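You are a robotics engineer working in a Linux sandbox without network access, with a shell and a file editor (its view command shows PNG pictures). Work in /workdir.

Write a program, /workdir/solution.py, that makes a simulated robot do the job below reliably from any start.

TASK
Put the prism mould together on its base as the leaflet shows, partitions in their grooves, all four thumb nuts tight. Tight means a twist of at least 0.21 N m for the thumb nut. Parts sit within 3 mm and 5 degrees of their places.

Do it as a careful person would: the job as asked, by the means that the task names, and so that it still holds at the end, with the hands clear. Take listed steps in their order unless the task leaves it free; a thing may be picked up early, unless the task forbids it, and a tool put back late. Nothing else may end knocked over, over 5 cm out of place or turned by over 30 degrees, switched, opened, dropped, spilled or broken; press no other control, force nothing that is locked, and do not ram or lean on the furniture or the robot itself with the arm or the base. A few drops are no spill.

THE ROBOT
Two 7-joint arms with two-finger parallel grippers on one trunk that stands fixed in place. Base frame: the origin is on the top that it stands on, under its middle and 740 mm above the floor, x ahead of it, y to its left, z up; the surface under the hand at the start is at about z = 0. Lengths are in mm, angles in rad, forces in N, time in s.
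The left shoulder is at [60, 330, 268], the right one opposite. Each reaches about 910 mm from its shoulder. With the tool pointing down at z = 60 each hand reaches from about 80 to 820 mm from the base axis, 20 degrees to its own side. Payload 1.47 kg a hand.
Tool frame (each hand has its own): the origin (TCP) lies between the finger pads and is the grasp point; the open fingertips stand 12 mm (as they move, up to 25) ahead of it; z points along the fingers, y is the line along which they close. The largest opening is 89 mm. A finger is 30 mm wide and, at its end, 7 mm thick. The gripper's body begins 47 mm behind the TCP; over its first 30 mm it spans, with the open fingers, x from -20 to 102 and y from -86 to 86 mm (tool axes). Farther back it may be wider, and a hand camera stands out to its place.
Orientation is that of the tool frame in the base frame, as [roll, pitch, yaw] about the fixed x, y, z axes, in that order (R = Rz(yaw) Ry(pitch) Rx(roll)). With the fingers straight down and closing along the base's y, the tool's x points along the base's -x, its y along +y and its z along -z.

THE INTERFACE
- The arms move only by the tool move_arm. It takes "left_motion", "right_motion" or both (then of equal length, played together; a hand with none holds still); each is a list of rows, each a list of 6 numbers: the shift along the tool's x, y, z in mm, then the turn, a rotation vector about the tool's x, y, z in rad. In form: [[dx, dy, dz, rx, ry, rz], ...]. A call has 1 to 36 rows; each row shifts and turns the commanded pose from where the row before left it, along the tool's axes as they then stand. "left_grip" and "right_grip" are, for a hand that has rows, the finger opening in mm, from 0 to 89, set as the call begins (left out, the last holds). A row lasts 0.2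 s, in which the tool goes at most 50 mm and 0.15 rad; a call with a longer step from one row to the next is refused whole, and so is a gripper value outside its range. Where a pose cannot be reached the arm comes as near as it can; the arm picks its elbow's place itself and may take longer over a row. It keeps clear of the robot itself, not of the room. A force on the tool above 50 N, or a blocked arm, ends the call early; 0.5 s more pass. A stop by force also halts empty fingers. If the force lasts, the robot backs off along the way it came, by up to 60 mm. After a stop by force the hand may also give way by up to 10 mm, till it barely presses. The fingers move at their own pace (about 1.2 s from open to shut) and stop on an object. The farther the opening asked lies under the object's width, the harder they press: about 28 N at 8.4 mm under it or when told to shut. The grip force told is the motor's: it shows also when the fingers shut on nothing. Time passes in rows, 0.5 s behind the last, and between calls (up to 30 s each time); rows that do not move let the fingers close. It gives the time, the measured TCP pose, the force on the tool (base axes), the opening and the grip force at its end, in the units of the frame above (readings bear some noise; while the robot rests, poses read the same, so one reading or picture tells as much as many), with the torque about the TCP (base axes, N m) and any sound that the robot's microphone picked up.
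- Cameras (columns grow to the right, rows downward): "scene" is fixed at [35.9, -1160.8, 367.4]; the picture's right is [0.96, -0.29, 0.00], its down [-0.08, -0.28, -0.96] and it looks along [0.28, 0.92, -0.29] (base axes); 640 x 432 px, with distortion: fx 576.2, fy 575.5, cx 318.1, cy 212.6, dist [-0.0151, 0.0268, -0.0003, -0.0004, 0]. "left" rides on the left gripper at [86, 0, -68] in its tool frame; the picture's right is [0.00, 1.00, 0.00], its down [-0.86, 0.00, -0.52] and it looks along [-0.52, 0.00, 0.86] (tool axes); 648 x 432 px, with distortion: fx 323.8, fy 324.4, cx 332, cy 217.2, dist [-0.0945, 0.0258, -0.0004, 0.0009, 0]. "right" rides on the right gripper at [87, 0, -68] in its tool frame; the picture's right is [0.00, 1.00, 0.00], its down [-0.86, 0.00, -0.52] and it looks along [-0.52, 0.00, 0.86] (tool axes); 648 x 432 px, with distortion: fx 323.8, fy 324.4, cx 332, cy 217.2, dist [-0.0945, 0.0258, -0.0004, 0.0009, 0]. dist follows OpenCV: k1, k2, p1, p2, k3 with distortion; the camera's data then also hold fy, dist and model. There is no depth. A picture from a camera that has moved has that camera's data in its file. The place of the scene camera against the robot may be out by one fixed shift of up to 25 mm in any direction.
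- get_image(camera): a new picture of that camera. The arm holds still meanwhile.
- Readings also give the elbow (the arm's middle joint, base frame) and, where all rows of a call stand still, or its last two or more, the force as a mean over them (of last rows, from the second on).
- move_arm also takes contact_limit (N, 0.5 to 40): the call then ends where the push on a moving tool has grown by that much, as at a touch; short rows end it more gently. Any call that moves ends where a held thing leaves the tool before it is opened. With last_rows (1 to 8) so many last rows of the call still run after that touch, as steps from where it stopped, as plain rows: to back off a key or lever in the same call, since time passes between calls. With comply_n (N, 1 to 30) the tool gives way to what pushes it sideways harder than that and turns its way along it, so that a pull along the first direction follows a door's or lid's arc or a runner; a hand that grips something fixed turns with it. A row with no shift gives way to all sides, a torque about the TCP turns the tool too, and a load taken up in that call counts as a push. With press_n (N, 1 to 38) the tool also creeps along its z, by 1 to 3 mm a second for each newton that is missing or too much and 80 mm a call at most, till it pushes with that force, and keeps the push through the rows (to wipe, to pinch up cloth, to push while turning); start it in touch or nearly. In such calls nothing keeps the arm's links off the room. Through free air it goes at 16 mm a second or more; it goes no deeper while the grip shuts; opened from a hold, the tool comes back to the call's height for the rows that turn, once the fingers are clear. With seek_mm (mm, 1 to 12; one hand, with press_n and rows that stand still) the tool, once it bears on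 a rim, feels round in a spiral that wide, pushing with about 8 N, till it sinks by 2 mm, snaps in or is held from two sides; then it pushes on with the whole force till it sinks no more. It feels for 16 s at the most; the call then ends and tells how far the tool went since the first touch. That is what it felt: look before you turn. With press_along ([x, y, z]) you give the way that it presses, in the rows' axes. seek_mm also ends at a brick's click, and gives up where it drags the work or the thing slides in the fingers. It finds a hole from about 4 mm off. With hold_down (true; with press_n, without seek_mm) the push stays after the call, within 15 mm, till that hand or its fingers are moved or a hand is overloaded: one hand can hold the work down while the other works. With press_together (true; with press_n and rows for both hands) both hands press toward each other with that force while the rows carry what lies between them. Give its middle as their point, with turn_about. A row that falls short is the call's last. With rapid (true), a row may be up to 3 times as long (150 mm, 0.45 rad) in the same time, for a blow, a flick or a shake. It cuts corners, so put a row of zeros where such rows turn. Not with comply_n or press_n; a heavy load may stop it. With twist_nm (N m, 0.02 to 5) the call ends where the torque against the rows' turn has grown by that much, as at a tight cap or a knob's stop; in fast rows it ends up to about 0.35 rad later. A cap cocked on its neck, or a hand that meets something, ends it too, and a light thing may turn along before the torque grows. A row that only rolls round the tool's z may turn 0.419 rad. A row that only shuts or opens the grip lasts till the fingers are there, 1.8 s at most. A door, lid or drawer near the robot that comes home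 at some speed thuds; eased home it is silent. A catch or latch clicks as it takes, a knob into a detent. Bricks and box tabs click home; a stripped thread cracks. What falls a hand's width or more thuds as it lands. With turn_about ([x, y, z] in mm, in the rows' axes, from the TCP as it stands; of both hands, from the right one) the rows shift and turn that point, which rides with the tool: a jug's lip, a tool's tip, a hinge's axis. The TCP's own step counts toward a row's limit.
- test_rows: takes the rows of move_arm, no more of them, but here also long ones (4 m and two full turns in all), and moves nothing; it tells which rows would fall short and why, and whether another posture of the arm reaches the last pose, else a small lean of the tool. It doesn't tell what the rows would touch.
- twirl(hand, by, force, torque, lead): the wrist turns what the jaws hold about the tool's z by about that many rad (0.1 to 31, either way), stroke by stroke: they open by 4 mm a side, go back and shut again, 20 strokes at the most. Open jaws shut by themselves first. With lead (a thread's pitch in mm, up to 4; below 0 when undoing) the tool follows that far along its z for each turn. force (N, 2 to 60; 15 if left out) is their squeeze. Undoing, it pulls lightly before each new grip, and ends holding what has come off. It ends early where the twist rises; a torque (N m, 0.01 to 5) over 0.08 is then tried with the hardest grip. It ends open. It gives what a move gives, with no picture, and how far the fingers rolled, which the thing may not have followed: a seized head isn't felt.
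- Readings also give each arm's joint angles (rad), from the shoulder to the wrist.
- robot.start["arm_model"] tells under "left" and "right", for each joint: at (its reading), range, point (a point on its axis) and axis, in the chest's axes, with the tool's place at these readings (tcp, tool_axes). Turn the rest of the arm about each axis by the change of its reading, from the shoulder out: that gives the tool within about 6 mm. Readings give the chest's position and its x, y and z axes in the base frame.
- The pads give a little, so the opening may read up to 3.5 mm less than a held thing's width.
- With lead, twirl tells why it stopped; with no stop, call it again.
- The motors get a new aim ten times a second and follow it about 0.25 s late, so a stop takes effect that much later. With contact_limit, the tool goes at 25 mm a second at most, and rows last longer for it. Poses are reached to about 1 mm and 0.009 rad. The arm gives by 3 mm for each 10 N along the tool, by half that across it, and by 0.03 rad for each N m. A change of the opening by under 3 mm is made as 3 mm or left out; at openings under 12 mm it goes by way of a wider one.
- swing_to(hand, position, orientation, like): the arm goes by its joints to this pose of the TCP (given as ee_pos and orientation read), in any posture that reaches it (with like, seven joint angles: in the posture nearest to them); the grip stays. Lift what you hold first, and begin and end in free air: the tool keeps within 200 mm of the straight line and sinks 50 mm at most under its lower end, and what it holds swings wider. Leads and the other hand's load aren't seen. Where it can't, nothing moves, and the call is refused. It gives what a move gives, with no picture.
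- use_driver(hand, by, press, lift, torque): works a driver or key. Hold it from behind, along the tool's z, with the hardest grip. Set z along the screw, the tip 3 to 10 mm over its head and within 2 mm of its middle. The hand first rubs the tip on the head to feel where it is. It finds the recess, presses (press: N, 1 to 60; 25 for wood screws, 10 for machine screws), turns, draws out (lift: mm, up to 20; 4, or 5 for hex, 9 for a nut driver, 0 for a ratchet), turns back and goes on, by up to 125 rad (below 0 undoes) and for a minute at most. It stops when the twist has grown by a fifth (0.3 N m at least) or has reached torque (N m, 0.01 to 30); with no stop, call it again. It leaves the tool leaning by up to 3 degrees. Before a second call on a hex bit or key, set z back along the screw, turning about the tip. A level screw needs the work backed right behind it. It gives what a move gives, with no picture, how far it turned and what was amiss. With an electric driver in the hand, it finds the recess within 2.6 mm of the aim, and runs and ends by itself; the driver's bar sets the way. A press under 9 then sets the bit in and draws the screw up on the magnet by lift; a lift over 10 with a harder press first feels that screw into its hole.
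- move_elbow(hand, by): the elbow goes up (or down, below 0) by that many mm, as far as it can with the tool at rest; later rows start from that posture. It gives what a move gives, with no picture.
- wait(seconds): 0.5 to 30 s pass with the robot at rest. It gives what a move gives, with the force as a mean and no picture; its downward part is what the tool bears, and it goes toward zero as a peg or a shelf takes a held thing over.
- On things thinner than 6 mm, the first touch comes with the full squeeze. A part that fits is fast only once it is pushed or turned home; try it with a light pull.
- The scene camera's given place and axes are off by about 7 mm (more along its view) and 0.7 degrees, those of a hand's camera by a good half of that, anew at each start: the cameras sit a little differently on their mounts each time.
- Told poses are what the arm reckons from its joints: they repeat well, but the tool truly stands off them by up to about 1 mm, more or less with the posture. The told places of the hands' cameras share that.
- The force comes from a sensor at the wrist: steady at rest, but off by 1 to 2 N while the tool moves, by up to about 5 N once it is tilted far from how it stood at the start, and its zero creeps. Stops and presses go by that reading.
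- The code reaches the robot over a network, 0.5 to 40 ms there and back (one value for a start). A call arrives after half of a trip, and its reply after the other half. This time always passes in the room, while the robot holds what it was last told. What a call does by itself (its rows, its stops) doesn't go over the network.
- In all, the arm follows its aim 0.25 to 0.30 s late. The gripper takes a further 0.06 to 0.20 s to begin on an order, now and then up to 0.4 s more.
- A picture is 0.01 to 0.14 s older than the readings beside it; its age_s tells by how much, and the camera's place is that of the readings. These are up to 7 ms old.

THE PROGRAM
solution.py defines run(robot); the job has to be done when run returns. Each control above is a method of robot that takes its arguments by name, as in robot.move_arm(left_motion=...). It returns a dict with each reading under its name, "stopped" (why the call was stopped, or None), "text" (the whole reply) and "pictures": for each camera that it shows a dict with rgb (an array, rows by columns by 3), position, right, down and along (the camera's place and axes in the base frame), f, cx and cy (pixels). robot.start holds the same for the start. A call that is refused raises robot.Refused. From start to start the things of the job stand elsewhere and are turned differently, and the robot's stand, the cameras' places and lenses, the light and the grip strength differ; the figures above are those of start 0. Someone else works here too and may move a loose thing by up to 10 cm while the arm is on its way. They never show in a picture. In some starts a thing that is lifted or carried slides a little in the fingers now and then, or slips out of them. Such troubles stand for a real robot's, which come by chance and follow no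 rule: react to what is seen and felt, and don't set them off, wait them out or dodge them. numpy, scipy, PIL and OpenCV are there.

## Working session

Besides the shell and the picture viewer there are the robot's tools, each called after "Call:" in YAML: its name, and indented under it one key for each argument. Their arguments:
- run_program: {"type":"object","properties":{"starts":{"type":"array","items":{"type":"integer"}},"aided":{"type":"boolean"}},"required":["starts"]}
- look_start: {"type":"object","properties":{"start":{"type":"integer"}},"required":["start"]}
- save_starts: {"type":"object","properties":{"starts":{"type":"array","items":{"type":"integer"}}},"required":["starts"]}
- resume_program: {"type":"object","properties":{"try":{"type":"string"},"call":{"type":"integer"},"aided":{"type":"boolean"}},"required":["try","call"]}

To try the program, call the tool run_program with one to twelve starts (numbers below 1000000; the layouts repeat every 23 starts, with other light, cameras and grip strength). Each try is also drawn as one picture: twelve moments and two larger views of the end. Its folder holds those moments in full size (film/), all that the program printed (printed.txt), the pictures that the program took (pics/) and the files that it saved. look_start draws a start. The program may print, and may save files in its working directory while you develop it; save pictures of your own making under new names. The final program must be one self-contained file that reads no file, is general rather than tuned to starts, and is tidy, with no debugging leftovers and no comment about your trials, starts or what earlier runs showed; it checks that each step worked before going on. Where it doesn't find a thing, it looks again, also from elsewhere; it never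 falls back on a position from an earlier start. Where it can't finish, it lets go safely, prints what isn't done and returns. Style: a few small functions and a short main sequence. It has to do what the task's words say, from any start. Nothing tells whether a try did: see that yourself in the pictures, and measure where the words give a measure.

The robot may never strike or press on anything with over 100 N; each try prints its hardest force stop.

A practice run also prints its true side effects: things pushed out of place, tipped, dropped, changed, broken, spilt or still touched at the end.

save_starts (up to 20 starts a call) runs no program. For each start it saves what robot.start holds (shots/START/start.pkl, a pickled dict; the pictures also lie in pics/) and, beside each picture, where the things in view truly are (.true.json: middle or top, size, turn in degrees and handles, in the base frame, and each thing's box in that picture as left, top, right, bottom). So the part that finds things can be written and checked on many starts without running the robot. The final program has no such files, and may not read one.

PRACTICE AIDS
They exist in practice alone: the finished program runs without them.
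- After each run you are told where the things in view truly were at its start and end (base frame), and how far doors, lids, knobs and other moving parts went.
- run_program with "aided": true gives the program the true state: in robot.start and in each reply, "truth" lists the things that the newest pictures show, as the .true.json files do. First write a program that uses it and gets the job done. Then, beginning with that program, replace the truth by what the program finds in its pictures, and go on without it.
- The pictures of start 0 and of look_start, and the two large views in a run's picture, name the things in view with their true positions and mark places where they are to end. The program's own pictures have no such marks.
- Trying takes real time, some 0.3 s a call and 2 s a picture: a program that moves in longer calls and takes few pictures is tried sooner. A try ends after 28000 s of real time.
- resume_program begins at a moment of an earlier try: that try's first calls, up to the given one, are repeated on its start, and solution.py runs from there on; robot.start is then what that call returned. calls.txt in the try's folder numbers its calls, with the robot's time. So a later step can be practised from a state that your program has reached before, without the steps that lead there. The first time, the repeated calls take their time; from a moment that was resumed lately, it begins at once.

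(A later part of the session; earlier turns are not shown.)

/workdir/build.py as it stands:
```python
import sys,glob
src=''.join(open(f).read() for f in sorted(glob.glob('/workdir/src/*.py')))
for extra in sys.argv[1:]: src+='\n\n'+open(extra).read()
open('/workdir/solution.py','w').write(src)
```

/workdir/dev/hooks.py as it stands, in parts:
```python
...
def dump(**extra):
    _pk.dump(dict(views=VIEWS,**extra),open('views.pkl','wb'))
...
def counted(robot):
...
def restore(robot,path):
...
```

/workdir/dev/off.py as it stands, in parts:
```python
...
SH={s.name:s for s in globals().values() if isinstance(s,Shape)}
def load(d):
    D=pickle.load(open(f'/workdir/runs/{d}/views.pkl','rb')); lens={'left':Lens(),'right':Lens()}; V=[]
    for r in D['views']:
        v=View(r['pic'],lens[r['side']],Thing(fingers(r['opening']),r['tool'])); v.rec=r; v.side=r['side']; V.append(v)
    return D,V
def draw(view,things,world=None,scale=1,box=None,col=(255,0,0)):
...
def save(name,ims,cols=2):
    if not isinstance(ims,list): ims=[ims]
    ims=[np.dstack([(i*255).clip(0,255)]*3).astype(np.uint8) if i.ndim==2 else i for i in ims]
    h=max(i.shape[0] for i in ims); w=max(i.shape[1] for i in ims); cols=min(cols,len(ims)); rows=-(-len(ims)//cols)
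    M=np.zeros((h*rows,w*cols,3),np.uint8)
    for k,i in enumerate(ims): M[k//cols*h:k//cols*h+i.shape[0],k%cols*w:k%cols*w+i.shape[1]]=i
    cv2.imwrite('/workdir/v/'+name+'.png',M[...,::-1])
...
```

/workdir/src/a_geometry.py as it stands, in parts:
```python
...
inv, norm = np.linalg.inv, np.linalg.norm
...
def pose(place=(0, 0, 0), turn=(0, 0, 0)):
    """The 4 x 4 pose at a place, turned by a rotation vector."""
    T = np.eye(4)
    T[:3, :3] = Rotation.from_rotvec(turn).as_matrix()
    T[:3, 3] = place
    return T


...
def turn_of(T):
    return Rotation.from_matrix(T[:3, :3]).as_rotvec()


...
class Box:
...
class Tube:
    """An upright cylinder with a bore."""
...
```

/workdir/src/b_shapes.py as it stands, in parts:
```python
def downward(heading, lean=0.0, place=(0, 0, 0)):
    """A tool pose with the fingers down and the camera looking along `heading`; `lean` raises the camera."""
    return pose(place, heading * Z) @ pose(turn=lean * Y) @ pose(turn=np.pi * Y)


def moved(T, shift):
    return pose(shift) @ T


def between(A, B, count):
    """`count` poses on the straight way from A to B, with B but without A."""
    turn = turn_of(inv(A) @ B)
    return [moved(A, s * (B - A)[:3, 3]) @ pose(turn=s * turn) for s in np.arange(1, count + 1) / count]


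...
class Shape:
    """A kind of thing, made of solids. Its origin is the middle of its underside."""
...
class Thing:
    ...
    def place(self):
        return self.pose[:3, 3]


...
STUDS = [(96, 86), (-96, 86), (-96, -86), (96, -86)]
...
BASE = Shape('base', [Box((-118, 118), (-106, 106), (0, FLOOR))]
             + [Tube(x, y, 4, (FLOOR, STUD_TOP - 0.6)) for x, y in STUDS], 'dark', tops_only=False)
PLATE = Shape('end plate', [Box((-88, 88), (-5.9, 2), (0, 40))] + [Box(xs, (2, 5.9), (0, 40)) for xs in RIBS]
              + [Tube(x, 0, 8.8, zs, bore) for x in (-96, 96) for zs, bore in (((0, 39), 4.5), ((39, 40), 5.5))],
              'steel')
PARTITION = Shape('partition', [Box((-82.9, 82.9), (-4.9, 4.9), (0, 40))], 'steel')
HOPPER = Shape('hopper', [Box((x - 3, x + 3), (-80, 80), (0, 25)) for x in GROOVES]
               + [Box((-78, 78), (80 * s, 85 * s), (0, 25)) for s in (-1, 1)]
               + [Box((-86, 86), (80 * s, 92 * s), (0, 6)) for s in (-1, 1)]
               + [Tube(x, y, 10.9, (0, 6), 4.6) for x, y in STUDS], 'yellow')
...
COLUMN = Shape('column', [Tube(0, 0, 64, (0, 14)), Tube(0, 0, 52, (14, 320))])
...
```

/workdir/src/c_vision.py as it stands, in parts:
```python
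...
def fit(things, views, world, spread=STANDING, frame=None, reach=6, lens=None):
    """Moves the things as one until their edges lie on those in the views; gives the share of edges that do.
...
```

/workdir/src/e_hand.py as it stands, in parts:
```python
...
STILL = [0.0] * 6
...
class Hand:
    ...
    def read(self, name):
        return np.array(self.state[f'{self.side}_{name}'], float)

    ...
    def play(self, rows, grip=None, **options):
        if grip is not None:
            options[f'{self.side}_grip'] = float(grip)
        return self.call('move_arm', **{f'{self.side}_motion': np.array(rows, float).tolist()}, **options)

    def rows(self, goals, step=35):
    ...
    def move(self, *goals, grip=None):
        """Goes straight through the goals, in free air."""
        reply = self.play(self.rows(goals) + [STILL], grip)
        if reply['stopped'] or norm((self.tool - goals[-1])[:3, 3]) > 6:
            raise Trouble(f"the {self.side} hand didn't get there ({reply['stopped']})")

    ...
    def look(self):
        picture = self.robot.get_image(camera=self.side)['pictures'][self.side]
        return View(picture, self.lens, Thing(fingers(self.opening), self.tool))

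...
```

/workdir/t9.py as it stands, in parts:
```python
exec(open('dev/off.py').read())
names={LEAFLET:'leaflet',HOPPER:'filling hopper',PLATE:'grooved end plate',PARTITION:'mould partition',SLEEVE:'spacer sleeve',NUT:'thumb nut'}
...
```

```bash
cd /workdir && tail -n +13 runs/011_start5/log.txt | cut -c1-330
```

```text
#### snapshot 0 call 36 clock 50.0
   swing right ok [ 1.11 -0.51 -0.05  2.65  0.07  0.77 -0.32] [228.  -5. 210.] dev 0.03 dq 1.33 t 11.0
[v11 c40] hover end plate 0.95 D[ 0.23 -0.66 -0.33] r[-0.  -0.3 -0.1]
[v11 c44] gripped 12.00 27.3 [0.1 0.  0.1] [-0.4  0.5  0.1] D[-1.02  0.19  0.44] r[0.1 1.2 1.7]
[v11 c45] lifted 12.00 [ 0.6  0.2 -6.8] [-0.08  0.08  0.02]
[v12 c46] held 0.86 D[ 0.27 -0.4  -0.02] r[ -0.1 -11.1   0.5]
   swing right ok [ 1.44 -0.98 -0.67  2.65 -0.65  1.6   2.71] [ 279. -243.  211.] dev 0.11 dq 3.04 t 4.2
[v13 c50] held 0.96 D[-0.31  0.01  0.02] r[-0.2  5.9  0.5]
[v13 c50] mould 0.84 D[-0.18  0.08  0.04] r[ 0.  -0.   0.2]
[v13 c50] aim D[-1.38  0.08  5.14] r[3.  0.6 0.6]
[v14 c52] held 0.94 D[-0.27  0.05 -0.31] r[-0.3  1.4  0. ]
[v14 c52] mould 0.87 D[ 0.09  0.13 -0.22] r[-0.   0.   0.1]
[v14 c52] aim D[-0.76 -0.33  5.2 ] r[3.3 1.  0.6]
[v14 c53] aimed D[-0.15  0.38 -0.11] r[-7.9  0.9 -3.3] [ 0.3 -0.1 -6.6]
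[v14 c54] felt True D[-0.21 -0.51  0.91] r[-1.4 -3.  -1.3] [ 1.2  0.9 -6.9] [0.03 0.06 0.  ] clock: 83.7
left_ee_pos: [249.8, 590.2, 399.8]
left_orientation: [3.138, 0.0, -1.571]
left_wrist_force: [0.0, 0.2, 0.3]
left_moment: [-0.02, 0.0, 0.0]
left_gripper_width: 88.9
left_grip_force: 0.1
lef
[v16 c59] mould 0.88 D[0.3  0.16 0.16] r[-0.   0.  -0.1]
[v16 c59] placed 0.94 D[-0.25 -0.02  0.57] r[ 0.   1.1 -1.3]
#### snapshot 1 call 60 clock 89.7
   swing right ok [ 1.9  -1.07 -0.68  2.8  -0.63  1.09  0.1 ] [161. -58. 210.] dev 0.06 dq 2.54 t 3.9
[v17 c64] hover end plate 0.92 D[ 0.38  0.84 -0.68] r[-0.   0.6 -0.7]
[v17 c68] gripped 12.00 28.2 [0.2 0.1 0.3] [-1.  -0.2  1.1] D[-0.29 -0.09 -0.28] r[ 1.4 -1.6  1.3]
[v17 c69] lifted 12.00 [ 0.2 -0.1 -7. ] [-0.04  0.01  0.  ]
[v18 c70] held 0.79 D[ 0.15  0.65 -0.11] r[-0.3 -3.4  0.1]
   swing right ok [ 1.33 -0.55 -0.86  2.41 -0.64  1.34  2.37] [ 396. -264.  210.] dev 0.10 dq 2.31 t 3.5
[v19 c74] held 0.89 D[-0.17  0.25 -0.59] r[-0.3  4.3  2.2]
[v19 c74] mould 0.92 D[-0.19 -0.03  0.1 ] r[-0.   0.1 -0.7]
[v19 c74]   plate 0.94 D[-0.   -0.05  0.01] r[ 0.  -0.  -1.2]
[v19 c74] aim D[-1.02 -0.12  5.32] r[-0.2 -2.3  4.7]
[v20 c76] held 0.94 D[ 0.1  -0.29  0.19] r[-0.3  1.8  0.1]
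[v20 c76] mould 0.92 D[-0.11 -0.26  0.08] r[-0.   0.   0.5]
[v20 c76]   plate 0.98 D[-0.07 -0.03  0.02] r[-0.  -0.  -0.5]
[v20 c76] aim D[-1.35 -0.3   5.13] r[-0.4 -4.1  4.2]
[v20 c77] aimed D[-0.12  0.02 -0.43] r[ 1.9 -2.  -4.5] [ 0.5  0.5 -6.4]
[v20 c78] felt True D[0.38 0.02 0.83] r[-4.6 -2.   0.3] [ 0.2  0.4 -6.5] [0.02 0.03 0.01] clock: 114.9
left_ee_pos: [249.8, 590.2, 399.8]
left_orientation: [3.138, 0.0, -1.571]
left_wrist_force: [0.1, 0.1, 0.3]
left_moment: [-0.01, 0.02, 0.0]
left_gripper_width: 88.9
left_grip_force: 0.1
l
[v22 c83] mould 0.92 D[ 0.25 -0.09 -0.34] r[ 0.  -0.  -0.8]
[v22 c83]   plate 0.97 D[ 0.02 -0.04  0.01] r[-0.   0.   0.4]
[v22 c83] placed 0.95 D[ 0.33 -0.61  0.32] r[ 0.1 -0.5 -0.6]
#### snapshot 2 call 84 clock 120.1
   swing right ok [ 1.74 -0.31 -0.82  2.35 -0.5   0.91  1.11] [356. -15. 210.] dev 0.08 dq 1.22 t 2.6
[v23 c88] hover partition 0.88 D[ 0.05 -0.3  -0.21] r[ 0.  -0.  -7.5]
[v23 c92] gripped 9.90 27.8 [0.  0.3 0.5] [ 0.1 -0.1  1.5] D[-0.04  0.27  0.05] r[ 2.8 -1.8 -0.4]
[v23 c93] lifted 9.90 [ 0.3  0.4 -4.9] [-0.1   0.09 -0.01]
[v24 c94] held 0.74 D[-2.68 -0.69 -1.51] r[-0.7 20.6  4.2]
   swing right ok [ 1.11 -0.97 -0.91  2.5  -0.58  1.61 -2.53] [ 313. -346.  210.] dev 0.02 dq 3.62 t 5.0
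[v25 c98] held 0.65 D[-0.2   0.6   0.07] r[ 1.7  3.1 -8.7]
[v25 c98] mould 0.83 D[ 0.06 -0.04 -0.49] r[0.1 0.1 2. ]
[v25 c98]   plate 0.95 D[0.01 0.03 0.03] r[-0.  -0.   0.5]
[v25 c98]   plate 0.90 D[ 0.01  0.06 -0.01] r[-0. -0. -0.]
[v25 c98] aim D[-1.91  0.81  6.34] r[  3.5   2.8 -13.8]
[v26 c100] held 0.63 D[ 0.09 -0.02 -0.  ] r[ 0.5 -1.4 -2.6]
[v26 c100] mould 0.87 D[-0.1  -0.25  0.62] r[ 0.1  0.  -0.6]
[v26 c100]   plate 0.94 D[0.01 0.03 0.03] r[-0. -0.  0.]
[v26 c100]   plate 0.95 D[0.03 0.02 0.  ] r[-0.  -0.  -0.1]
[v26 c100] aim D[-1.49 -0.01  4.05] r[-1.3  3.5  3.5]
[v26 c101] aimed D[ 0.48 -0.49  0.21] r[-3.8 -3.5 -7.2] [ 0.5  0.5 -4.6]
[v26 c102] felt True D[-4.76 -0.25 17.97] r[  0.1 -10.5  -2.4] [ 0.   0.  -4.7] [-0.01 -0.05  0.  ] clock: 143.0
left_ee_pos: [249.8, 590.2, 399.8]
left_orientation: [3.138, 0.0, -1.571]
left_wrist_force: [0.3, 0.1, 0.4]
left_moment: [-0.01, 0.05, 0.01]
left_gripper_width: 88.9
left_grip_force: 0.0

[v27 c104] seek D[-9.63 -5.43 16.66] r[ 0.  -2.1 53.9] [-0.3  0.5  2.1] clock: 155.1
left_ee_pos: [249.7, 590.2, 399.8]
left_orientation: [3.138, 0.0, -1.571]
left_wrist_force: [0.2, 0.2, 0.5]
left_mean force: [0.2, 0.2, 0.5]
left_moment: [-0.03, 0.05, 0.0]
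left_gripper_width: 88.9
left_grip_force: 0.0
left_joint angles: [-0.559, -0.513, -0.26, 2.005, -0.129, 1.637, -2.367]
left_elbow: [-32.2, 289.0, 547.9]
right_ee_pos: [308.0, -340.4, 74.5]
right_orientation: [3.124
[v27 c105] felt True D[-5.09 -0.15 17.78] r[-0.  -5.  -0.1] [ 0.6  0.4 -2.7] [-0.08  0.09  0.05] clock: 156.1
left_ee_pos: [249.8, 590.2, 399.8]
left_orientation: [3.138, 0.0, -1.571]
left_wrist_force: [0.2, 0.2, 0.7]
left_moment: [-0.04, 0.04, 0.0]
left_gripper_width: 88.9
left_grip_force: 0.1
l
[v28 c107] seek D[-4.3   1.66 16.76] r[ -0.9  -1.6 -32. ] [-0.1  1.8  0.9] clock: 173.3
left_ee_pos: [249.7, 590.2, 399.8]
left_orientation: [3.138, 0.0, -1.571]
left_wrist_force: [0.2, 0.1, 0.5]
left_mean force: [0.25, 0.18, 0.62]
left_moment: [-0.02, 0.04, 0.01]
left_gripper_width: 88.9
left_grip_force: 0.0
left_joint angles: [-0.559, -0.513, -0.26, 2.005, -0.129, 1.637, -2.367]
left_elbow: [-32.0, 289.0, 548.0]
right_ee_pos: [308.0, -342.2, 73.2]
right_orientation: [3
[v28 c108] felt True D[-4.4  -0.35 16.72] r[-2.9  1.9 11.7] [-0.4  1.8 -4.5] [-0.01 -0.02 -0.1 ] clock: 174.3
left_ee_pos: [249.8, 590.2, 399.8]
left_orientation: [3.138, 0.0, -1.571]
left_wrist_force: [0.2, 0.2, 0.5]
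left_moment: [-0.02, 0.04, 0.01]
left_gripper_width: 88.9
left_grip_force: 0.0

[v29 c110] seek D[-5.34 -1.71 15.87] r[-29.7   6.5  91.2] [ 1.6 -1.9  6.9] clock: 191.5
left_ee_pos: [249.7, 590.2, 399.8]
left_orientation: [3.138, 0.0, -1.571]
left_wrist_force: [0.2, 0.2, 0.5]
left_mean force: [0.18, 0.19, 0.47]
left_moment: [-0.03, 0.05, 0.0]
left_gripper_width: 88.9
left_grip_force: 0.2
left_joint angles: [-0.559, -0.513, -0.26, 2.005, -0.129, 1.637, -2.367]
left_elbow: [-32.0, 289.0, 548.0]
right_ee_pos: [306.4, -340.7, 72.6]
right_orientation: [3.
```

View /workdir/runs/011_start5/film.png

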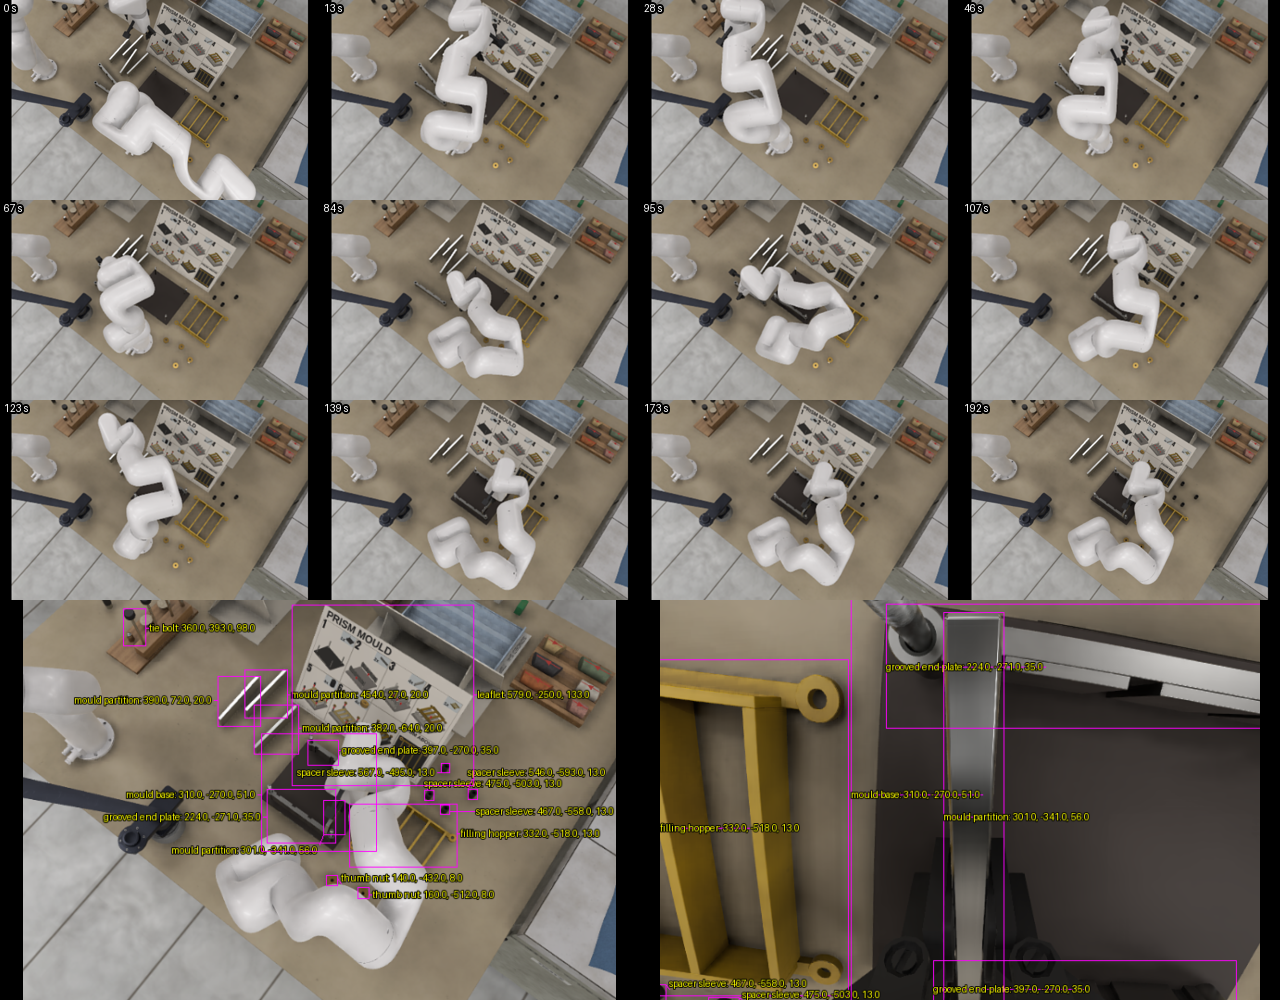

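```bash
cd /workdir && cat >> dev/off.py <<'EOF'
def scene(v):
    """things as known when view v was taken"""
    v.lens.error=v.rec['error']; v.lens.table=v.rec['table']
    W=[Thing(SH[n],T.copy()) for n,T in v.rec['world']]
    return W, (W[v.rec['held']] if v.rec['held'] else None)
EOF
cat > show.py <<'EOF'
exec(open('dev/off.py').read())
# show.py run views(comma) [scale] [box] [raw]
D,V=load(sys.argv[1]); sc=float(sys.argv[3]) if len(sys.argv)>3 else 1
box=eval(sys.argv[4]) if len(sys.argv)>4 else None; raw=len(sys.argv)>5
ims=[]
for k in eval('['+sys.argv[2]+']'):
    W,h=scene(V[k]); im=draw(V[k],[] if raw else [t for t in W if t.shape is not COLUMN],W,sc,box)
    cv2.putText(im,str(k),(5,20),0,.7,(0,255,0),2); ims.append(im)
save('a',ims,max(1,1400//ims[0].shape[1]))
EOF
python3 show.py 011_start5 23,24,25,26 1 None raw
```

```text
(no output)
```

View /workdir/v/a.png

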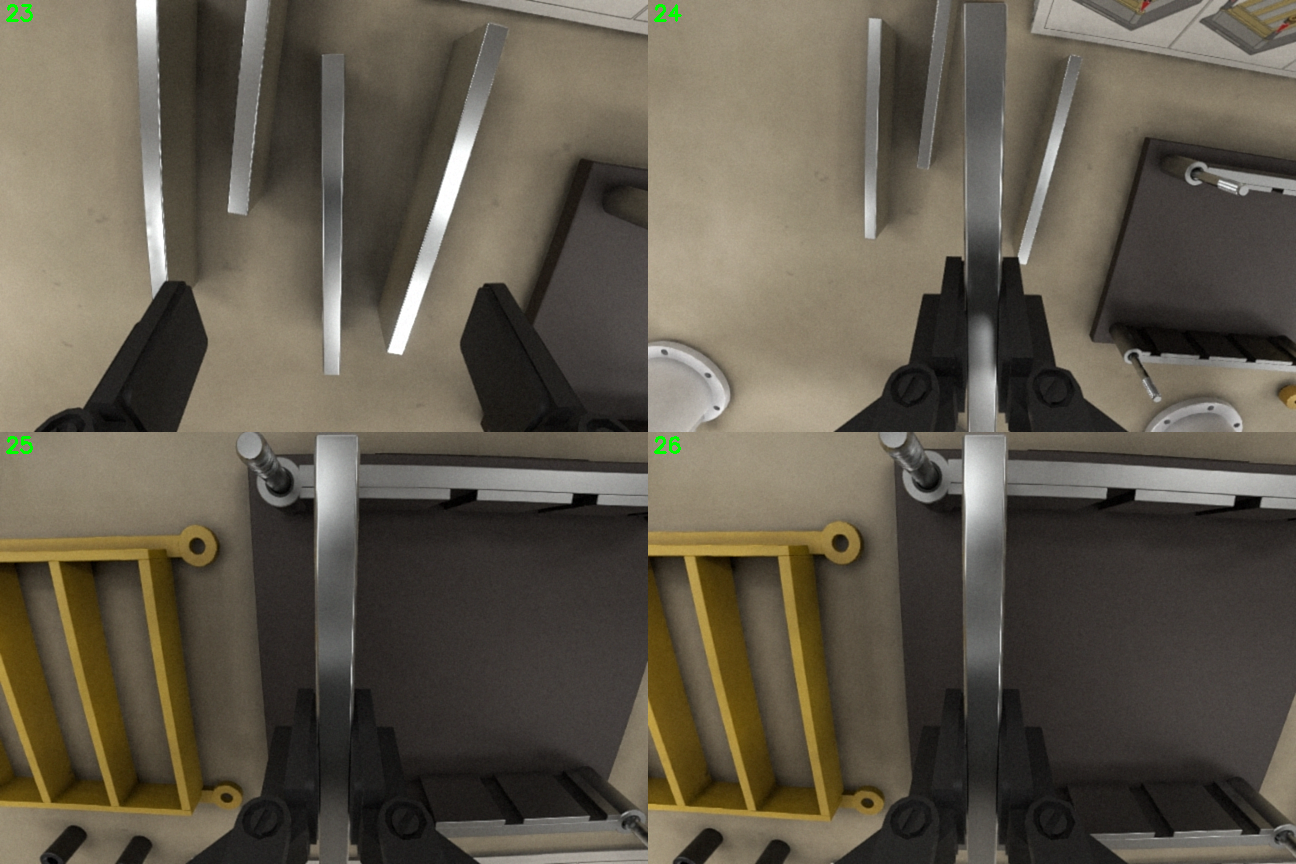

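```bash
cd /workdir && sed -n 90,104p runs/011_start5/calls.txt | cut -c1-200; cat > dev/run_t.py <<'EOF'
def run(robot):
    job=restore(counted(robot),'/workdir/runs/011_start5/snap_2.pkl'); h=job.hand
    h.move(moved(h.tool,15*Z))
    C=h.tool
    def go(shift,turn=(0,0,0),n=1,still=0,**o):
        nonlocal C
        G=moved(C,shift)@pose(turn=turn); rows=[]; here=C
        for there in between(C,G,n):
            rows.append(np.r_[(inv(here)@there)[:3,3],turn_of(inv(here)@there)]); here=there
        h.play(rows+[STILL]*still,**o); C=G; d=inv(C)@h.tool
        print(shift[2],np.array(turn)*1000,n,still,o,'err',d[:3,3],(turn_of(d)*1000).round(1))
    for s in (4,-4,4,-4): go(s*Z)
    go(0*Z); go(0*Z,still=3)
    for s in (4,-4): go(s*Z,still=1)
    for s in (2.2,-2.2): go(s*Z)
    for s in (8,-8): go(s*Z)
    for s in (8,-8): go(s*Z,n=3)
    for s in (4,-4): go(s*Z,(0,0,0.001*s))
    for s in (4,-4): go(s*Z+0.1*s*Y)
    for s in (4,-4): go(s*Z,contact_limit=6)
    for s in (12,-12): go(s*Z,contact_limit=6)
    for s in (12,-12): go(s*Z,n=3,contact_limit=6)
    for s in (0.02,-0.02): go(0*Z,(0,s,0))
    for s in (4,-4): go(s*Z)
EOF
python3 build.py dev/hooks.py dev/run_t.py
```

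```text
90 127.1 s move_arm
91 129.1 s move_arm
92 130.5 s move_arm
93 132.3 s move_arm
94 132.3 s get_image
95 137.3 s swing_to
96 137.3 s test_rows
97 138.7 s move_arm
98 138.8 s get_image
99 139.8 s move_arm
100 139.9 s get_image
101 141.0 s move_arm
102 143.0 s move_arm
103 143.1 s get_image
104 155.1 s move_arm
```

Call:
resume_program:
  try: "011_start5"
  call: 98

```text
start 5: the program ran to its end; ended at 166 s after 30 calls; force stops 0; side effects: pm wall2 is still touched; picture: runs/012_start5/film.png
truly, at the start (base frame, mm): grooved end plate middle [161.0, -52.0, 20.0], turned -89.0 degrees; grooved end plate middle [231.0, 1.0, 20.0], turned 77.0 degrees; mould partition middle [390.0, 72.0, 20.0], turned -90.0 degrees; mould partition middle [454.0, 27.0, 20.0], turned -93.0 degrees; mould partition middle [362.0, -15.0, 20.0], turned -83.0 degrees; mould partition middle [382.0, -64.0, 20.0], turned -95.0 degrees; filling hopper middle [332.0, -518.0, 13.0], turned -91.0 degrees; spacer sleeve middle [475.0, -503.0, 13.0], turned -93.0 degrees; spacer sleeve middle [467.0, -558.0, 13.0], turned -105.0 degrees; spacer sleeve middle [546.0, -593.0, 13.0], turned -64.0 degrees; spacer sleeve middle [567.0, -495.0, 13.0], turned -96.0 degrees; thumb nut middle [140.0, -432.0, 8.0], turned -98.0 degrees; thumb nut middle [160.0, -512.0, 8.0], turned -76.0 degrees; thumb nut middle [132.0, -583.0, 8.0], turned -97.0 degrees; thumb nut middle [68.0, -542.0, 8.0], turned -53.0 degrees; leaflet middle [579.0, -250.0, 133.0], turned -90.0 degrees
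truly, at the end (base frame, mm): grooved end plate middle [396.0, -270.0, 35.0], turned 90.0 degrees; grooved end plate middle [224.0, -270.0, 35.0], turned -90.0 degrees; mould partition middle [390.0, 72.0, 20.0], turned -90.0 degrees; mould partition middle [454.0, 27.0, 20.0], turned -93.0 degrees; mould partition middle [307.0, -346.0, 105.0], turned 90.0 degrees; mould partition middle [382.0, -64.0, 20.0], turned -95.0 degrees; filling hopper middle [332.0, -518.0, 13.0], turned -91.0 degrees; spacer sleeve middle [475.0, -503.0, 13.0], turned -93.0 degrees; spacer sleeve middle [467.0, -558.0, 13.0], turned -105.0 degrees; spacer sleeve middle [546.0, -593.0, 13.0], turned -64.0 degrees; spacer sleeve middle [567.0, -495.0, 13.0], turned -96.0 degrees; thumb nut middle [140.0, -432.0, 8.0], turned -98.0 degrees; thumb nut middle [160.0, -512.0, 8.0], turned -76.0 degrees; thumb nut middle [132.0, -583.0, 8.0], turned -97.0 degrees; mould base middle [310.0, -270.0, 51.0], turned -90.0 degrees; leaflet middle [579.0, -250.0, 133.0], turned -90.0 degrees
4.0 [0 0 0] 1 0 {} err [-0.58  0.6   0.27] [-0. -0. -0.]
-4.0 [0 0 0] 1 0 {} err [-0.53  0.5   0.08] [2. 0. 0.]
4.0 [0 0 0] 1 0 {} err [-0.26  0.5   0.66] [ 0.5  0.  -1.9]
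-4.0 [0 0 0] 1 0 {} err [0.03 0.5  0.32] [ 2.2  0.  -1. ]
0.0 [0 0 0] 1 0 {} err [0.08 0.6  0.12] [ 0.2  0.  -1. ]
0.0 [0 0 0] 1 3 {} err [0.08 0.6  0.12] [ 0.2  0.  -1. ]
4.0 [0 0 0] 1 1 {} err [-0.36 -0.2   0.63] [ 0.2  0.  -1. ]
-4.0 [0 0 0] 1 1 {} err [-0.82  0.21  0.  ] [ 0.2  0.  -1. ]
2.2 [0 0 0] 1 0 {} err [-0.31  0.4   0.03] [ 0.2  0.  -1. ]
-2.2 [0 0 0] 1 0 {} err [-0.53  0.4   0.9 ] [ 0.2  0.  -1. ]
8.0 [0 0 0] 1 0 {} err [-0.15 -0.2   0.58] [ 0.2  0.  -1. ]
-8.0 [0 0 0] 1 0 {} err [-0.43  0.2   0.51] [ 0.2  0.  -1. ]
8.0 [0 0 0] 3 0 {} err [-0.7   0.11 -0.07] [ 0.2 -2.  -1. ]
-8.0 [0 0 0] 3 0 {} err [-0.29  0.3   0.75] [ 0.2  0.  -1. ]
4.0 [0. 0. 4.] 1 0 {} err [-0.97  0.21 -0.24] [ 0.2  0.  -5. ]
-4.0 [ 0.  0. -4.] 1 0 {} err [-0.53  0.3   0.49] [ 0.2  0.  -1. ]
4.0 [0 0 0] 1 0 {} err [-0.53  0.2   0.07] [ 2.2  0.  -1. ]
-4.0 [0 0 0] 1 0 {} err [ 0.15 -0.    0.65] [ 0.2  0.  -1. ]
4.0 [0 0 0] 1 0 {'contact_limit': 6} err [-0.68 -0.39 -0.17] [ 0.2  0.  -1. ]
-4.0 [0 0 0] 1 0 {'contact_limit': 6} err [-0.34  0.1   0.12] [ 0.2  0.  -1. ]
12.0 [0 0 0] 1 0 {'contact_limit': 6} err [-0.34  0.5   0.12] [ 0.2  0.  -1. ]
-12.0 [0 0 0] 1 0 {'contact_limit': 6} err [0.27 0.89 0.59] [ 2.2  0.  -1. ]
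12.0 [0 0 0] 3 0 {'contact_limit': 6} err [-0.44 -0.2   0.1 ] [ 0.2  0.  -1. ]
-12.0 [0 0 0] 3 0 {'contact_limit': 6} err [-0.22  0.2   0.87] [ 0.2  0.  -1. ]
0.0 [ 0. 20.  0.] 1 0 {} err [-0.15  0.2   0.17] [ 5.4 -1.  -0.9]
0.0 [  0. -20.   0.] 1 0 {} err [-0.14  0.6   0.17] [ 2.5 -2.  -1.9]
4.0 [0 0 0] 1 0 {} err [-0.14  0.5   0.59] [ 0.5 -2.  -1.9]
-4.0 [0 0 0] 1 0 {} err [-0.24 -0.3   0.56] [ 0. -2. -0.]
```

```bash
cd /workdir && cat > dev/run_t.py <<'EOF'
def run(robot):
    job=restore(counted(robot),'/workdir/runs/011_start5/snap_2.pkl'); h=job.hand
    h.move(moved(h.tool,15*Z))
    C=h.tool; CS=[]; Q=[]
    def go(shift,turn=(0,0,0),n=1,still=1,**o):
        nonlocal C
        G=moved(C,shift)@pose(turn=turn); rows=[]; here=C
        for there in between(C,G,n):
            rows.append(np.r_[(inv(here)@there)[:3,3],turn_of(inv(here)@there)]); here=there
        h.play(rows+[STILL]*still,**o); C=G; h.look(); CS.append(C); Q.append(h.read('joint angles'))
    for s in (4,-4,4,-4,0,0): go(s*Z)
    for s in (4,-4): go(s*Z,(0,0,0.001*s))
    for s in (4,4,-4,-4): go(s*Z,(0,0,0.0015*s))
    for s in (4,-4): go(s*Z+0.1*s*Y)
    for s in (12,-12): go(s*Z,contact_limit=6)
    for s in (0.02,-0.02): go(0*Z,(0,s,0))
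    for s in (20,-20,20,-20): go(s*Z)
    for s in (.3,.3,.3,.3,.3,-.3,-.3,-.3,-.3,-.3): go(s*Y)
    dump(CS=CS,Q=Q)
EOF
python3 build.py dev/hooks.py dev/run_t.py
```

```text
(no output)
```

Call:
resume_program:
  try: "011_start5"
  call: 98

```text
start 5: the program ran to its end; ended at 175 s after 66 calls; force stops 0; side effects: pm wall2 is still touched; picture: runs/013_start5/film.png
truly, at the start (base frame, mm): grooved end plate middle [161.0, -52.0, 20.0], turned -89.0 degrees; grooved end plate middle [231.0, 1.0, 20.0], turned 77.0 degrees; mould partition middle [390.0, 72.0, 20.0], turned -90.0 degrees; mould partition middle [454.0, 27.0, 20.0], turned -93.0 degrees; mould partition middle [362.0, -15.0, 20.0], turned -83.0 degrees; mould partition middle [382.0, -64.0, 20.0], turned -95.0 degrees; filling hopper middle [332.0, -518.0, 13.0], turned -91.0 degrees; spacer sleeve middle [475.0, -503.0, 13.0], turned -93.0 degrees; spacer sleeve middle [467.0, -558.0, 13.0], turned -105.0 degrees; spacer sleeve middle [546.0, -593.0, 13.0], turned -64.0 degrees; spacer sleeve middle [567.0, -495.0, 13.0], turned -96.0 degrees; thumb nut middle [140.0, -432.0, 8.0], turned -98.0 degrees; thumb nut middle [160.0, -512.0, 8.0], turned -76.0 degrees; thumb nut middle [132.0, -583.0, 8.0], turned -97.0 degrees; thumb nut middle [68.0, -542.0, 8.0], turned -53.0 degrees; leaflet middle [579.0, -250.0, 133.0], turned -90.0 degrees
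truly, at the end (base frame, mm): grooved end plate middle [396.0, -270.0, 35.0], turned 90.0 degrees; grooved end plate middle [224.0, -270.0, 35.0], turned -90.0 degrees; mould partition middle [390.0, 72.0, 20.0], turned -90.0 degrees; mould partition middle [454.0, 27.0, 20.0], turned -93.0 degrees; mould partition middle [307.0, -345.0, 105.0], turned 90.0 degrees; mould partition middle [382.0, -64.0, 20.0], turned -95.0 degrees; filling hopper middle [332.0, -518.0, 13.0], turned -91.0 degrees; spacer sleeve middle [475.0, -503.0, 13.0], turned -93.0 degrees; spacer sleeve middle [467.0, -558.0, 13.0], turned -105.0 degrees; spacer sleeve middle [546.0, -593.0, 13.0], turned -64.0 degrees; spacer sleeve middle [567.0, -495.0, 13.0], turned -96.0 degrees; thumb nut middle [140.0, -432.0, 8.0], turned -98.0 degrees; thumb nut middle [160.0, -512.0, 8.0], turned -76.0 degrees; thumb nut middle [132.0, -583.0, 8.0], turned -97.0 degrees; mould base middle [310.0, -270.0, 51.0], turned -90.0 degrees; leaflet middle [579.0, -250.0, 133.0], turned -90.0 degrees
```

```bash
cd /workdir && cat > t9.py <<'EOF'
exec(open('dev/off.py').read())
D,V=load('013_start5'); ref=None; rows=[]
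for v,C,q in zip(V,D['CS'],D['Q']):
    W,h=scene(v); M=[t for t in W if t.shape is BASE or (t.shape is PLATE)]+[t for t in W if t.shape is HOPPER]
    p=Thing(PARTITION,v.rec['tool']@inv(downward(0,.22,16*Z)@pose(-24.3*Z))); W.append(p)
    if ref is None:
        for t in M: fit([t],[v],W,(2,2,1,.003,.003,.01),reach=4); fit([t],[v],W,(2,2,1,.003,.003,.01),reach=3)
        ref=[t.pose for t in M]
    for t,T in zip(M,ref): t.pose=T
    tool=v.rec['tool']
    for _ in range(2): sh=fit(M,[v],W,(3,3,3,.02,.02,.02),tool,reach=3)
    true=ref[0]@inv(M[0].pose)@v.told      # true camera
    if not rows: mount=inv(tool)@v.told
    tt=true@inv(mount)
    f=lambda d:np.r_[d[:3,3],turn_of(d)*1000]
    rows.append((f(inv(C)@tool),f(inv(C)@v.told@inv(mount)),f(inv(C)@tt)))
    print('%.2f'%sh,'read',rows[-1][0].round(1),'cam',rows[-1][1].round(1),'true',rows[-1][2].round(1))
R=np.array(rows); print('sd read-cmd',R[:,0].std(0),'\nsd true-cmd',R[:,2].std(0),'\nsd true-read',(R[:,2]-R[:,0]).std(0),'\nsd true-cam',(R[:,2]-R[:,1]).std(0))
EOF
python3 t9.py
```

```text
0.96 read [-0.6  0.5  0.3 -0.   0.  -0. ] cam [-0.6  0.5  0.3  0.  -0.  -0. ] true [-0.6  0.5  0.3  0.   0.1 -0. ]
0.96 read [-0.1  0.5 -0.   2.  -0.  -0. ] cam [-0.3  0.5  0.   0.3  0.2 -0.3] true [-0.1  0.5  0.1  0.2  0.  -0.2]
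0.96 read [-0.1  0.6  0.3 -0.   0.  -0. ] cam [-0.6  0.5  0.6 -0.4 -0.1 -0.1] true [-0.1  0.5  0.5 -0.1 -0.1 -0.1]
0.96 read [ 0.3  0.6  0.2  2.  -0.  -0. ] cam [ 0.2  0.5  0.4 -0.1  0.3  0. ] true [ 0.3  0.5  0.3  0.4  0.3 -0.2]
0.96 read [ 0.2  0.6  0.1 -0.   0.  -0. ] cam [ 0.3  0.5  0.3 -0.3  0.2  0.1] true [ 0.2  0.5  0.2 -0.   0.2 -0.1]
0.96 read [ 0.3  0.6  0.1 -0.   0.  -0. ] cam [ 0.3  0.5  0.3 -0.3  0.3  0.1] true [ 0.2  0.5  0.2  0.   0.3 -0.1]
0.96 read [-0.3 -0.3  0.2 -0.  -0.  -4. ] cam [-0.6 -0.1  0.6 -0.2 -0.1 -4.1] true [-0.3 -0.3  0.6 -0.1  0.  -4.1]
0.96 read [ 0.2 -0.4  0.   2.  -0.  -0. ] cam [ 0.  -0.1  0.2 -0.1 -0.   0.1] true [ 0.1 -0.3  0.3  0.2  0.4 -0.1]
0.96 read [ 0.2  0.3 -0.5  0.  -0.  -6. ] cam [-0.1  0.5 -0.1 -0.5 -0.3 -6.2] true [ 0.1  0.4 -0.2 -0.1 -0.  -6.1]
0.96 read [ 0.4  0.5 -0.1 -2.2 -2.  -3.3] cam [ 0.2  0.5  0.1 -2.8 -1.2 -3.7] true [ 0.4  0.3  0.2 -2.4 -1.4 -3.6]
0.96 read [ 0.1  0.3  0.3 -1.9 -1.   1.8] cam [ 0.1  0.4  0.4 -2.5 -0.3  1.6] true [ 0.3  0.3  0.5 -2.  -0.5  2. ]
0.96 read [ 0.6  0.4 -0.2  0.5 -2.  -1.9] cam [ 0.1  0.4 -0.1 -0.3 -1.2 -0.7] true [ 0.4  0.3  0.1  0.2 -1.4 -0.5]
0.96 read [-0.4  0.6 -0.1  0.5 -2.  -1.9] cam [-0.5  0.8  0.5 -0.5 -1.4 -0.6] true [-0.3  0.5  0.4 -0.1 -1.5 -0.3]
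0.96 read [-0.4  0.  -0.3 -0.2 -2.   1. ] cam [-0.8  0.2 -0.2 -0.1 -1.3 -0.5] true [-0.6  0.  -0.1  0.1 -1.4 -0.3]
0.96 read [ 0.4 -0.1 -0.2 -0.2 -2.   1. ] cam [ 0.2  0.2  0.1 -0.8 -1.9 -0.5] true [ 0.3 -0.   0.  -0.4 -1.9 -0.3]
0.96 read [ 0.7  0.7  0.2  0.5 -2.  -1.9] cam [ 0.1  0.7  0.  -0.3 -1.4 -0.3] true [ 0.3  0.6  0.3  0.1 -1.2 -0.4]
0.96 read [-0.2 -0.2 -0.9  4.2 -3.   0.1] cam [-0.3 -0.1 -0.5  3.2 -3.1  0.6] true [-0.1 -0.3 -0.4  3.4 -3.3  0.5]
0.96 read [-0.6  0.6 -0.1  0.2 -4.  -1. ] cam [-0.7  0.4 -0.1 -0.2 -3.1 -0.7] true [-0.5  0.4  0.1  0.2 -3.2 -0.9]
0.96 read [ 0.6  0.6  0.1  2.  -2.  -0. ] cam [ 0.3  0.6  0.4  0.8 -1.6 -0.1] true [ 0.4  0.5  0.1  0.8 -2.6 -0.2]
0.96 read [-0.   0.6  0.1  2.2 -4.  -1. ] cam [-0.3  0.7  0.1  0.4 -3.  -0.6] true [-0.1  0.5  0.3  0.2 -3.2 -0.8]
0.96 read [-0.2  0.3  0.1  0.2 -4.  -1. ] cam [-0.3  0.6  0.2 -0.6 -3.2 -0.7] true [-0.3  0.5  0.3  0.1 -2.8 -0.6]
0.96 read [ 0.6 -0.  -0.4  0.2 -4.  -1. ] cam [ 0.3 -0.  -0.3 -0.1 -3.2 -0.9] true [ 0.4 -0.2 -0.1  0.1 -3.  -0.6]
0.96 read [-0.1  0.4 -0.   0.2 -4.  -1. ] cam [-0.4  0.4  0.3 -0.3 -2.8 -0.6] true [-0.3  0.1  0.3  0.  -3.  -0.5]
0.96 read [-0.1  0.1 -0.   0.2 -4.  -1. ] cam [-0.4  0.1  0.3 -0.2 -2.8 -0.6] true [-0.2 -0.2  0.3  0.  -2.8 -0.5]
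0.96 read [-0.1 -0.2 -0.   0.2 -4.  -1. ] cam [-0.4 -0.2  0.3 -0.1 -2.8 -0.7] true [-0.2 -0.5  0.3  0.  -3.  -0.6]
0.96 read [-0.1  0.6 -0.3  0.2 -4.  -1. ] cam [-0.2  1.  -0.2 -0.2 -2.9 -0.8] true [-0.1  0.7 -0.1  0.3 -3.  -0.6]
0.96 read [-0.2  0.3 -0.4  0.2 -4.  -1. ] cam [-0.2  0.7 -0.2 -0.3 -3.  -0.7] true [-0.1  0.3 -0.1  0.1 -3.  -0.6]
0.96 read [-0.2  0.6 -0.4  0.2 -4.  -1. ] cam [-0.2  1.  -0.2 -0.3 -2.9 -0.8] true [-0.1  0.6 -0.1  0.1 -3.  -0.6]
0.96 read [-0.2  0.4 -0.3  0.2 -4.  -1. ] cam [-0.2  0.2 -0.2 -0.2 -3.2 -0.4] true [-0.2  0.2 -0.1  0.3 -3.3 -0.3]
0.96 read [-0.1  0.8 -0.2  0.2 -4.  -1. ] cam [-0.2  0.6 -0.1 -0.3 -2.9 -0.6] true [-0.1  0.6  0.   0.1 -2.9 -0.6]
0.96 read [-0.1  1.1 -0.2  0.2 -4.  -1. ] cam [-0.2  0.9 -0.1 -0.3 -3.  -0.6] true [-0.1  0.9  0.   0.2 -3.  -0.6]
0.96 read [ 0.1  0.7 -0.2  0.2 -4.  -1. ] cam [-0.2  0.8  0.2 -0.2 -3.  -0.8] true [-0.   0.5  0.1  0.1 -3.  -0.5]
sd read-cmd [0.33 0.34 0.26 1.15 1.68 1.44] 
sd true-cmd [0.28 0.34 0.22 0.84 1.37 1.4 ] 
sd true-read [0.11 0.13 0.11 0.6  0.48 0.61] 
sd true-cam [0.11 0.12 0.11 0.18 0.23 0.17]
```

```bash
cd /workdir && cat > t9.py <<'EOF'
exec(open('dev/off.py').read())
data=[load(f'010_start{s}') for s in (0,13,5,11,17,20,8)]
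def test(F,bot,top,hx=118,hy=106):
    S=Shape('base',[Box((-hx,hx),(-hy,hy),(bot,F))]+[Tube(x,y,4,(F,top)) for x,y in STUDS],'dark',tops_only=False); out=[]
    for D,V in data:
        lens=V[-1].lens; lens.error=np.eye(4); b=Thing(S,pose(D['base'][:3,3]*(1,1,0),turn_of(D['base'])*Z))
        for reach in (10,4): sh=fit([b],V,[b],(8,8,2,3e-4,3e-4,.05),reach=reach,lens=lens)
        out.append((sh,b.place[2]))
    out=np.array(out); print(F,bot,top,hx,hy,'share %.3f'%out[:,0].mean(),'z',out[:,1])
for a in ((12,0,101.4),(14,0,101.4),(15,0,101.4),(15,3,101.4),(16,0,101.4),(15,0,102),(15,0,101),(15,0,100),(15,0,103),(15,0,101.4,117.6,105.6),(15,0,101.4,118.4,106.4)): test(*a)
EOF
python3 t9.py; python3 show.py 011_start5 19,21 2 "(0,0,648,216)" raw
```

```text
12 0 101.4 118 106 share 0.805 z [1.39 1.03 2.53 1.59 1.52 2.63 1.48]
14 0 101.4 118 106 share 0.798 z [-0.66 -1.08  0.47 -0.44 -0.52  0.75 -0.53]
15 0 101.4 118 106 share 0.786 z [-1.6  -1.96 -0.46 -1.36 -1.39 -0.22 -1.47]
15 3 101.4 118 106 share 0.825 z [-1.6  -2.   -0.45 -1.36 -1.38 -0.26 -1.48]
16 0 101.4 118 106 share 0.776 z [-2.62 -2.94 -1.48 -2.44 -2.49 -1.3  -2.51]
15 0 102 118 106 share 0.787 z [-1.63 -1.98 -0.49 -1.38 -1.45 -0.21 -1.51]
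15 0 101 118 106 share 0.785 z [-1.6  -1.95 -0.45 -1.38 -1.42 -0.24 -1.47]
15 0 100 118 106 share 0.780 z [-1.65 -2.03 -0.51 -1.48 -1.5  -0.32 -1.52]
15 0 103 118 106 share 0.782 z [-1.67 -2.05 -0.55 -1.49 -1.58 -0.29 -1.59]
15 0 101.4 117.6 105.6 share 0.809 z [-1.49 -1.54 -0.41 -1.38 -1.3  -0.16 -1.47]
15 0 101.4 118.4 106.4 share 0.750 z [-1.68 -2.21 -0.61 -1.4  -1.7  -0.29 -1.59]
```

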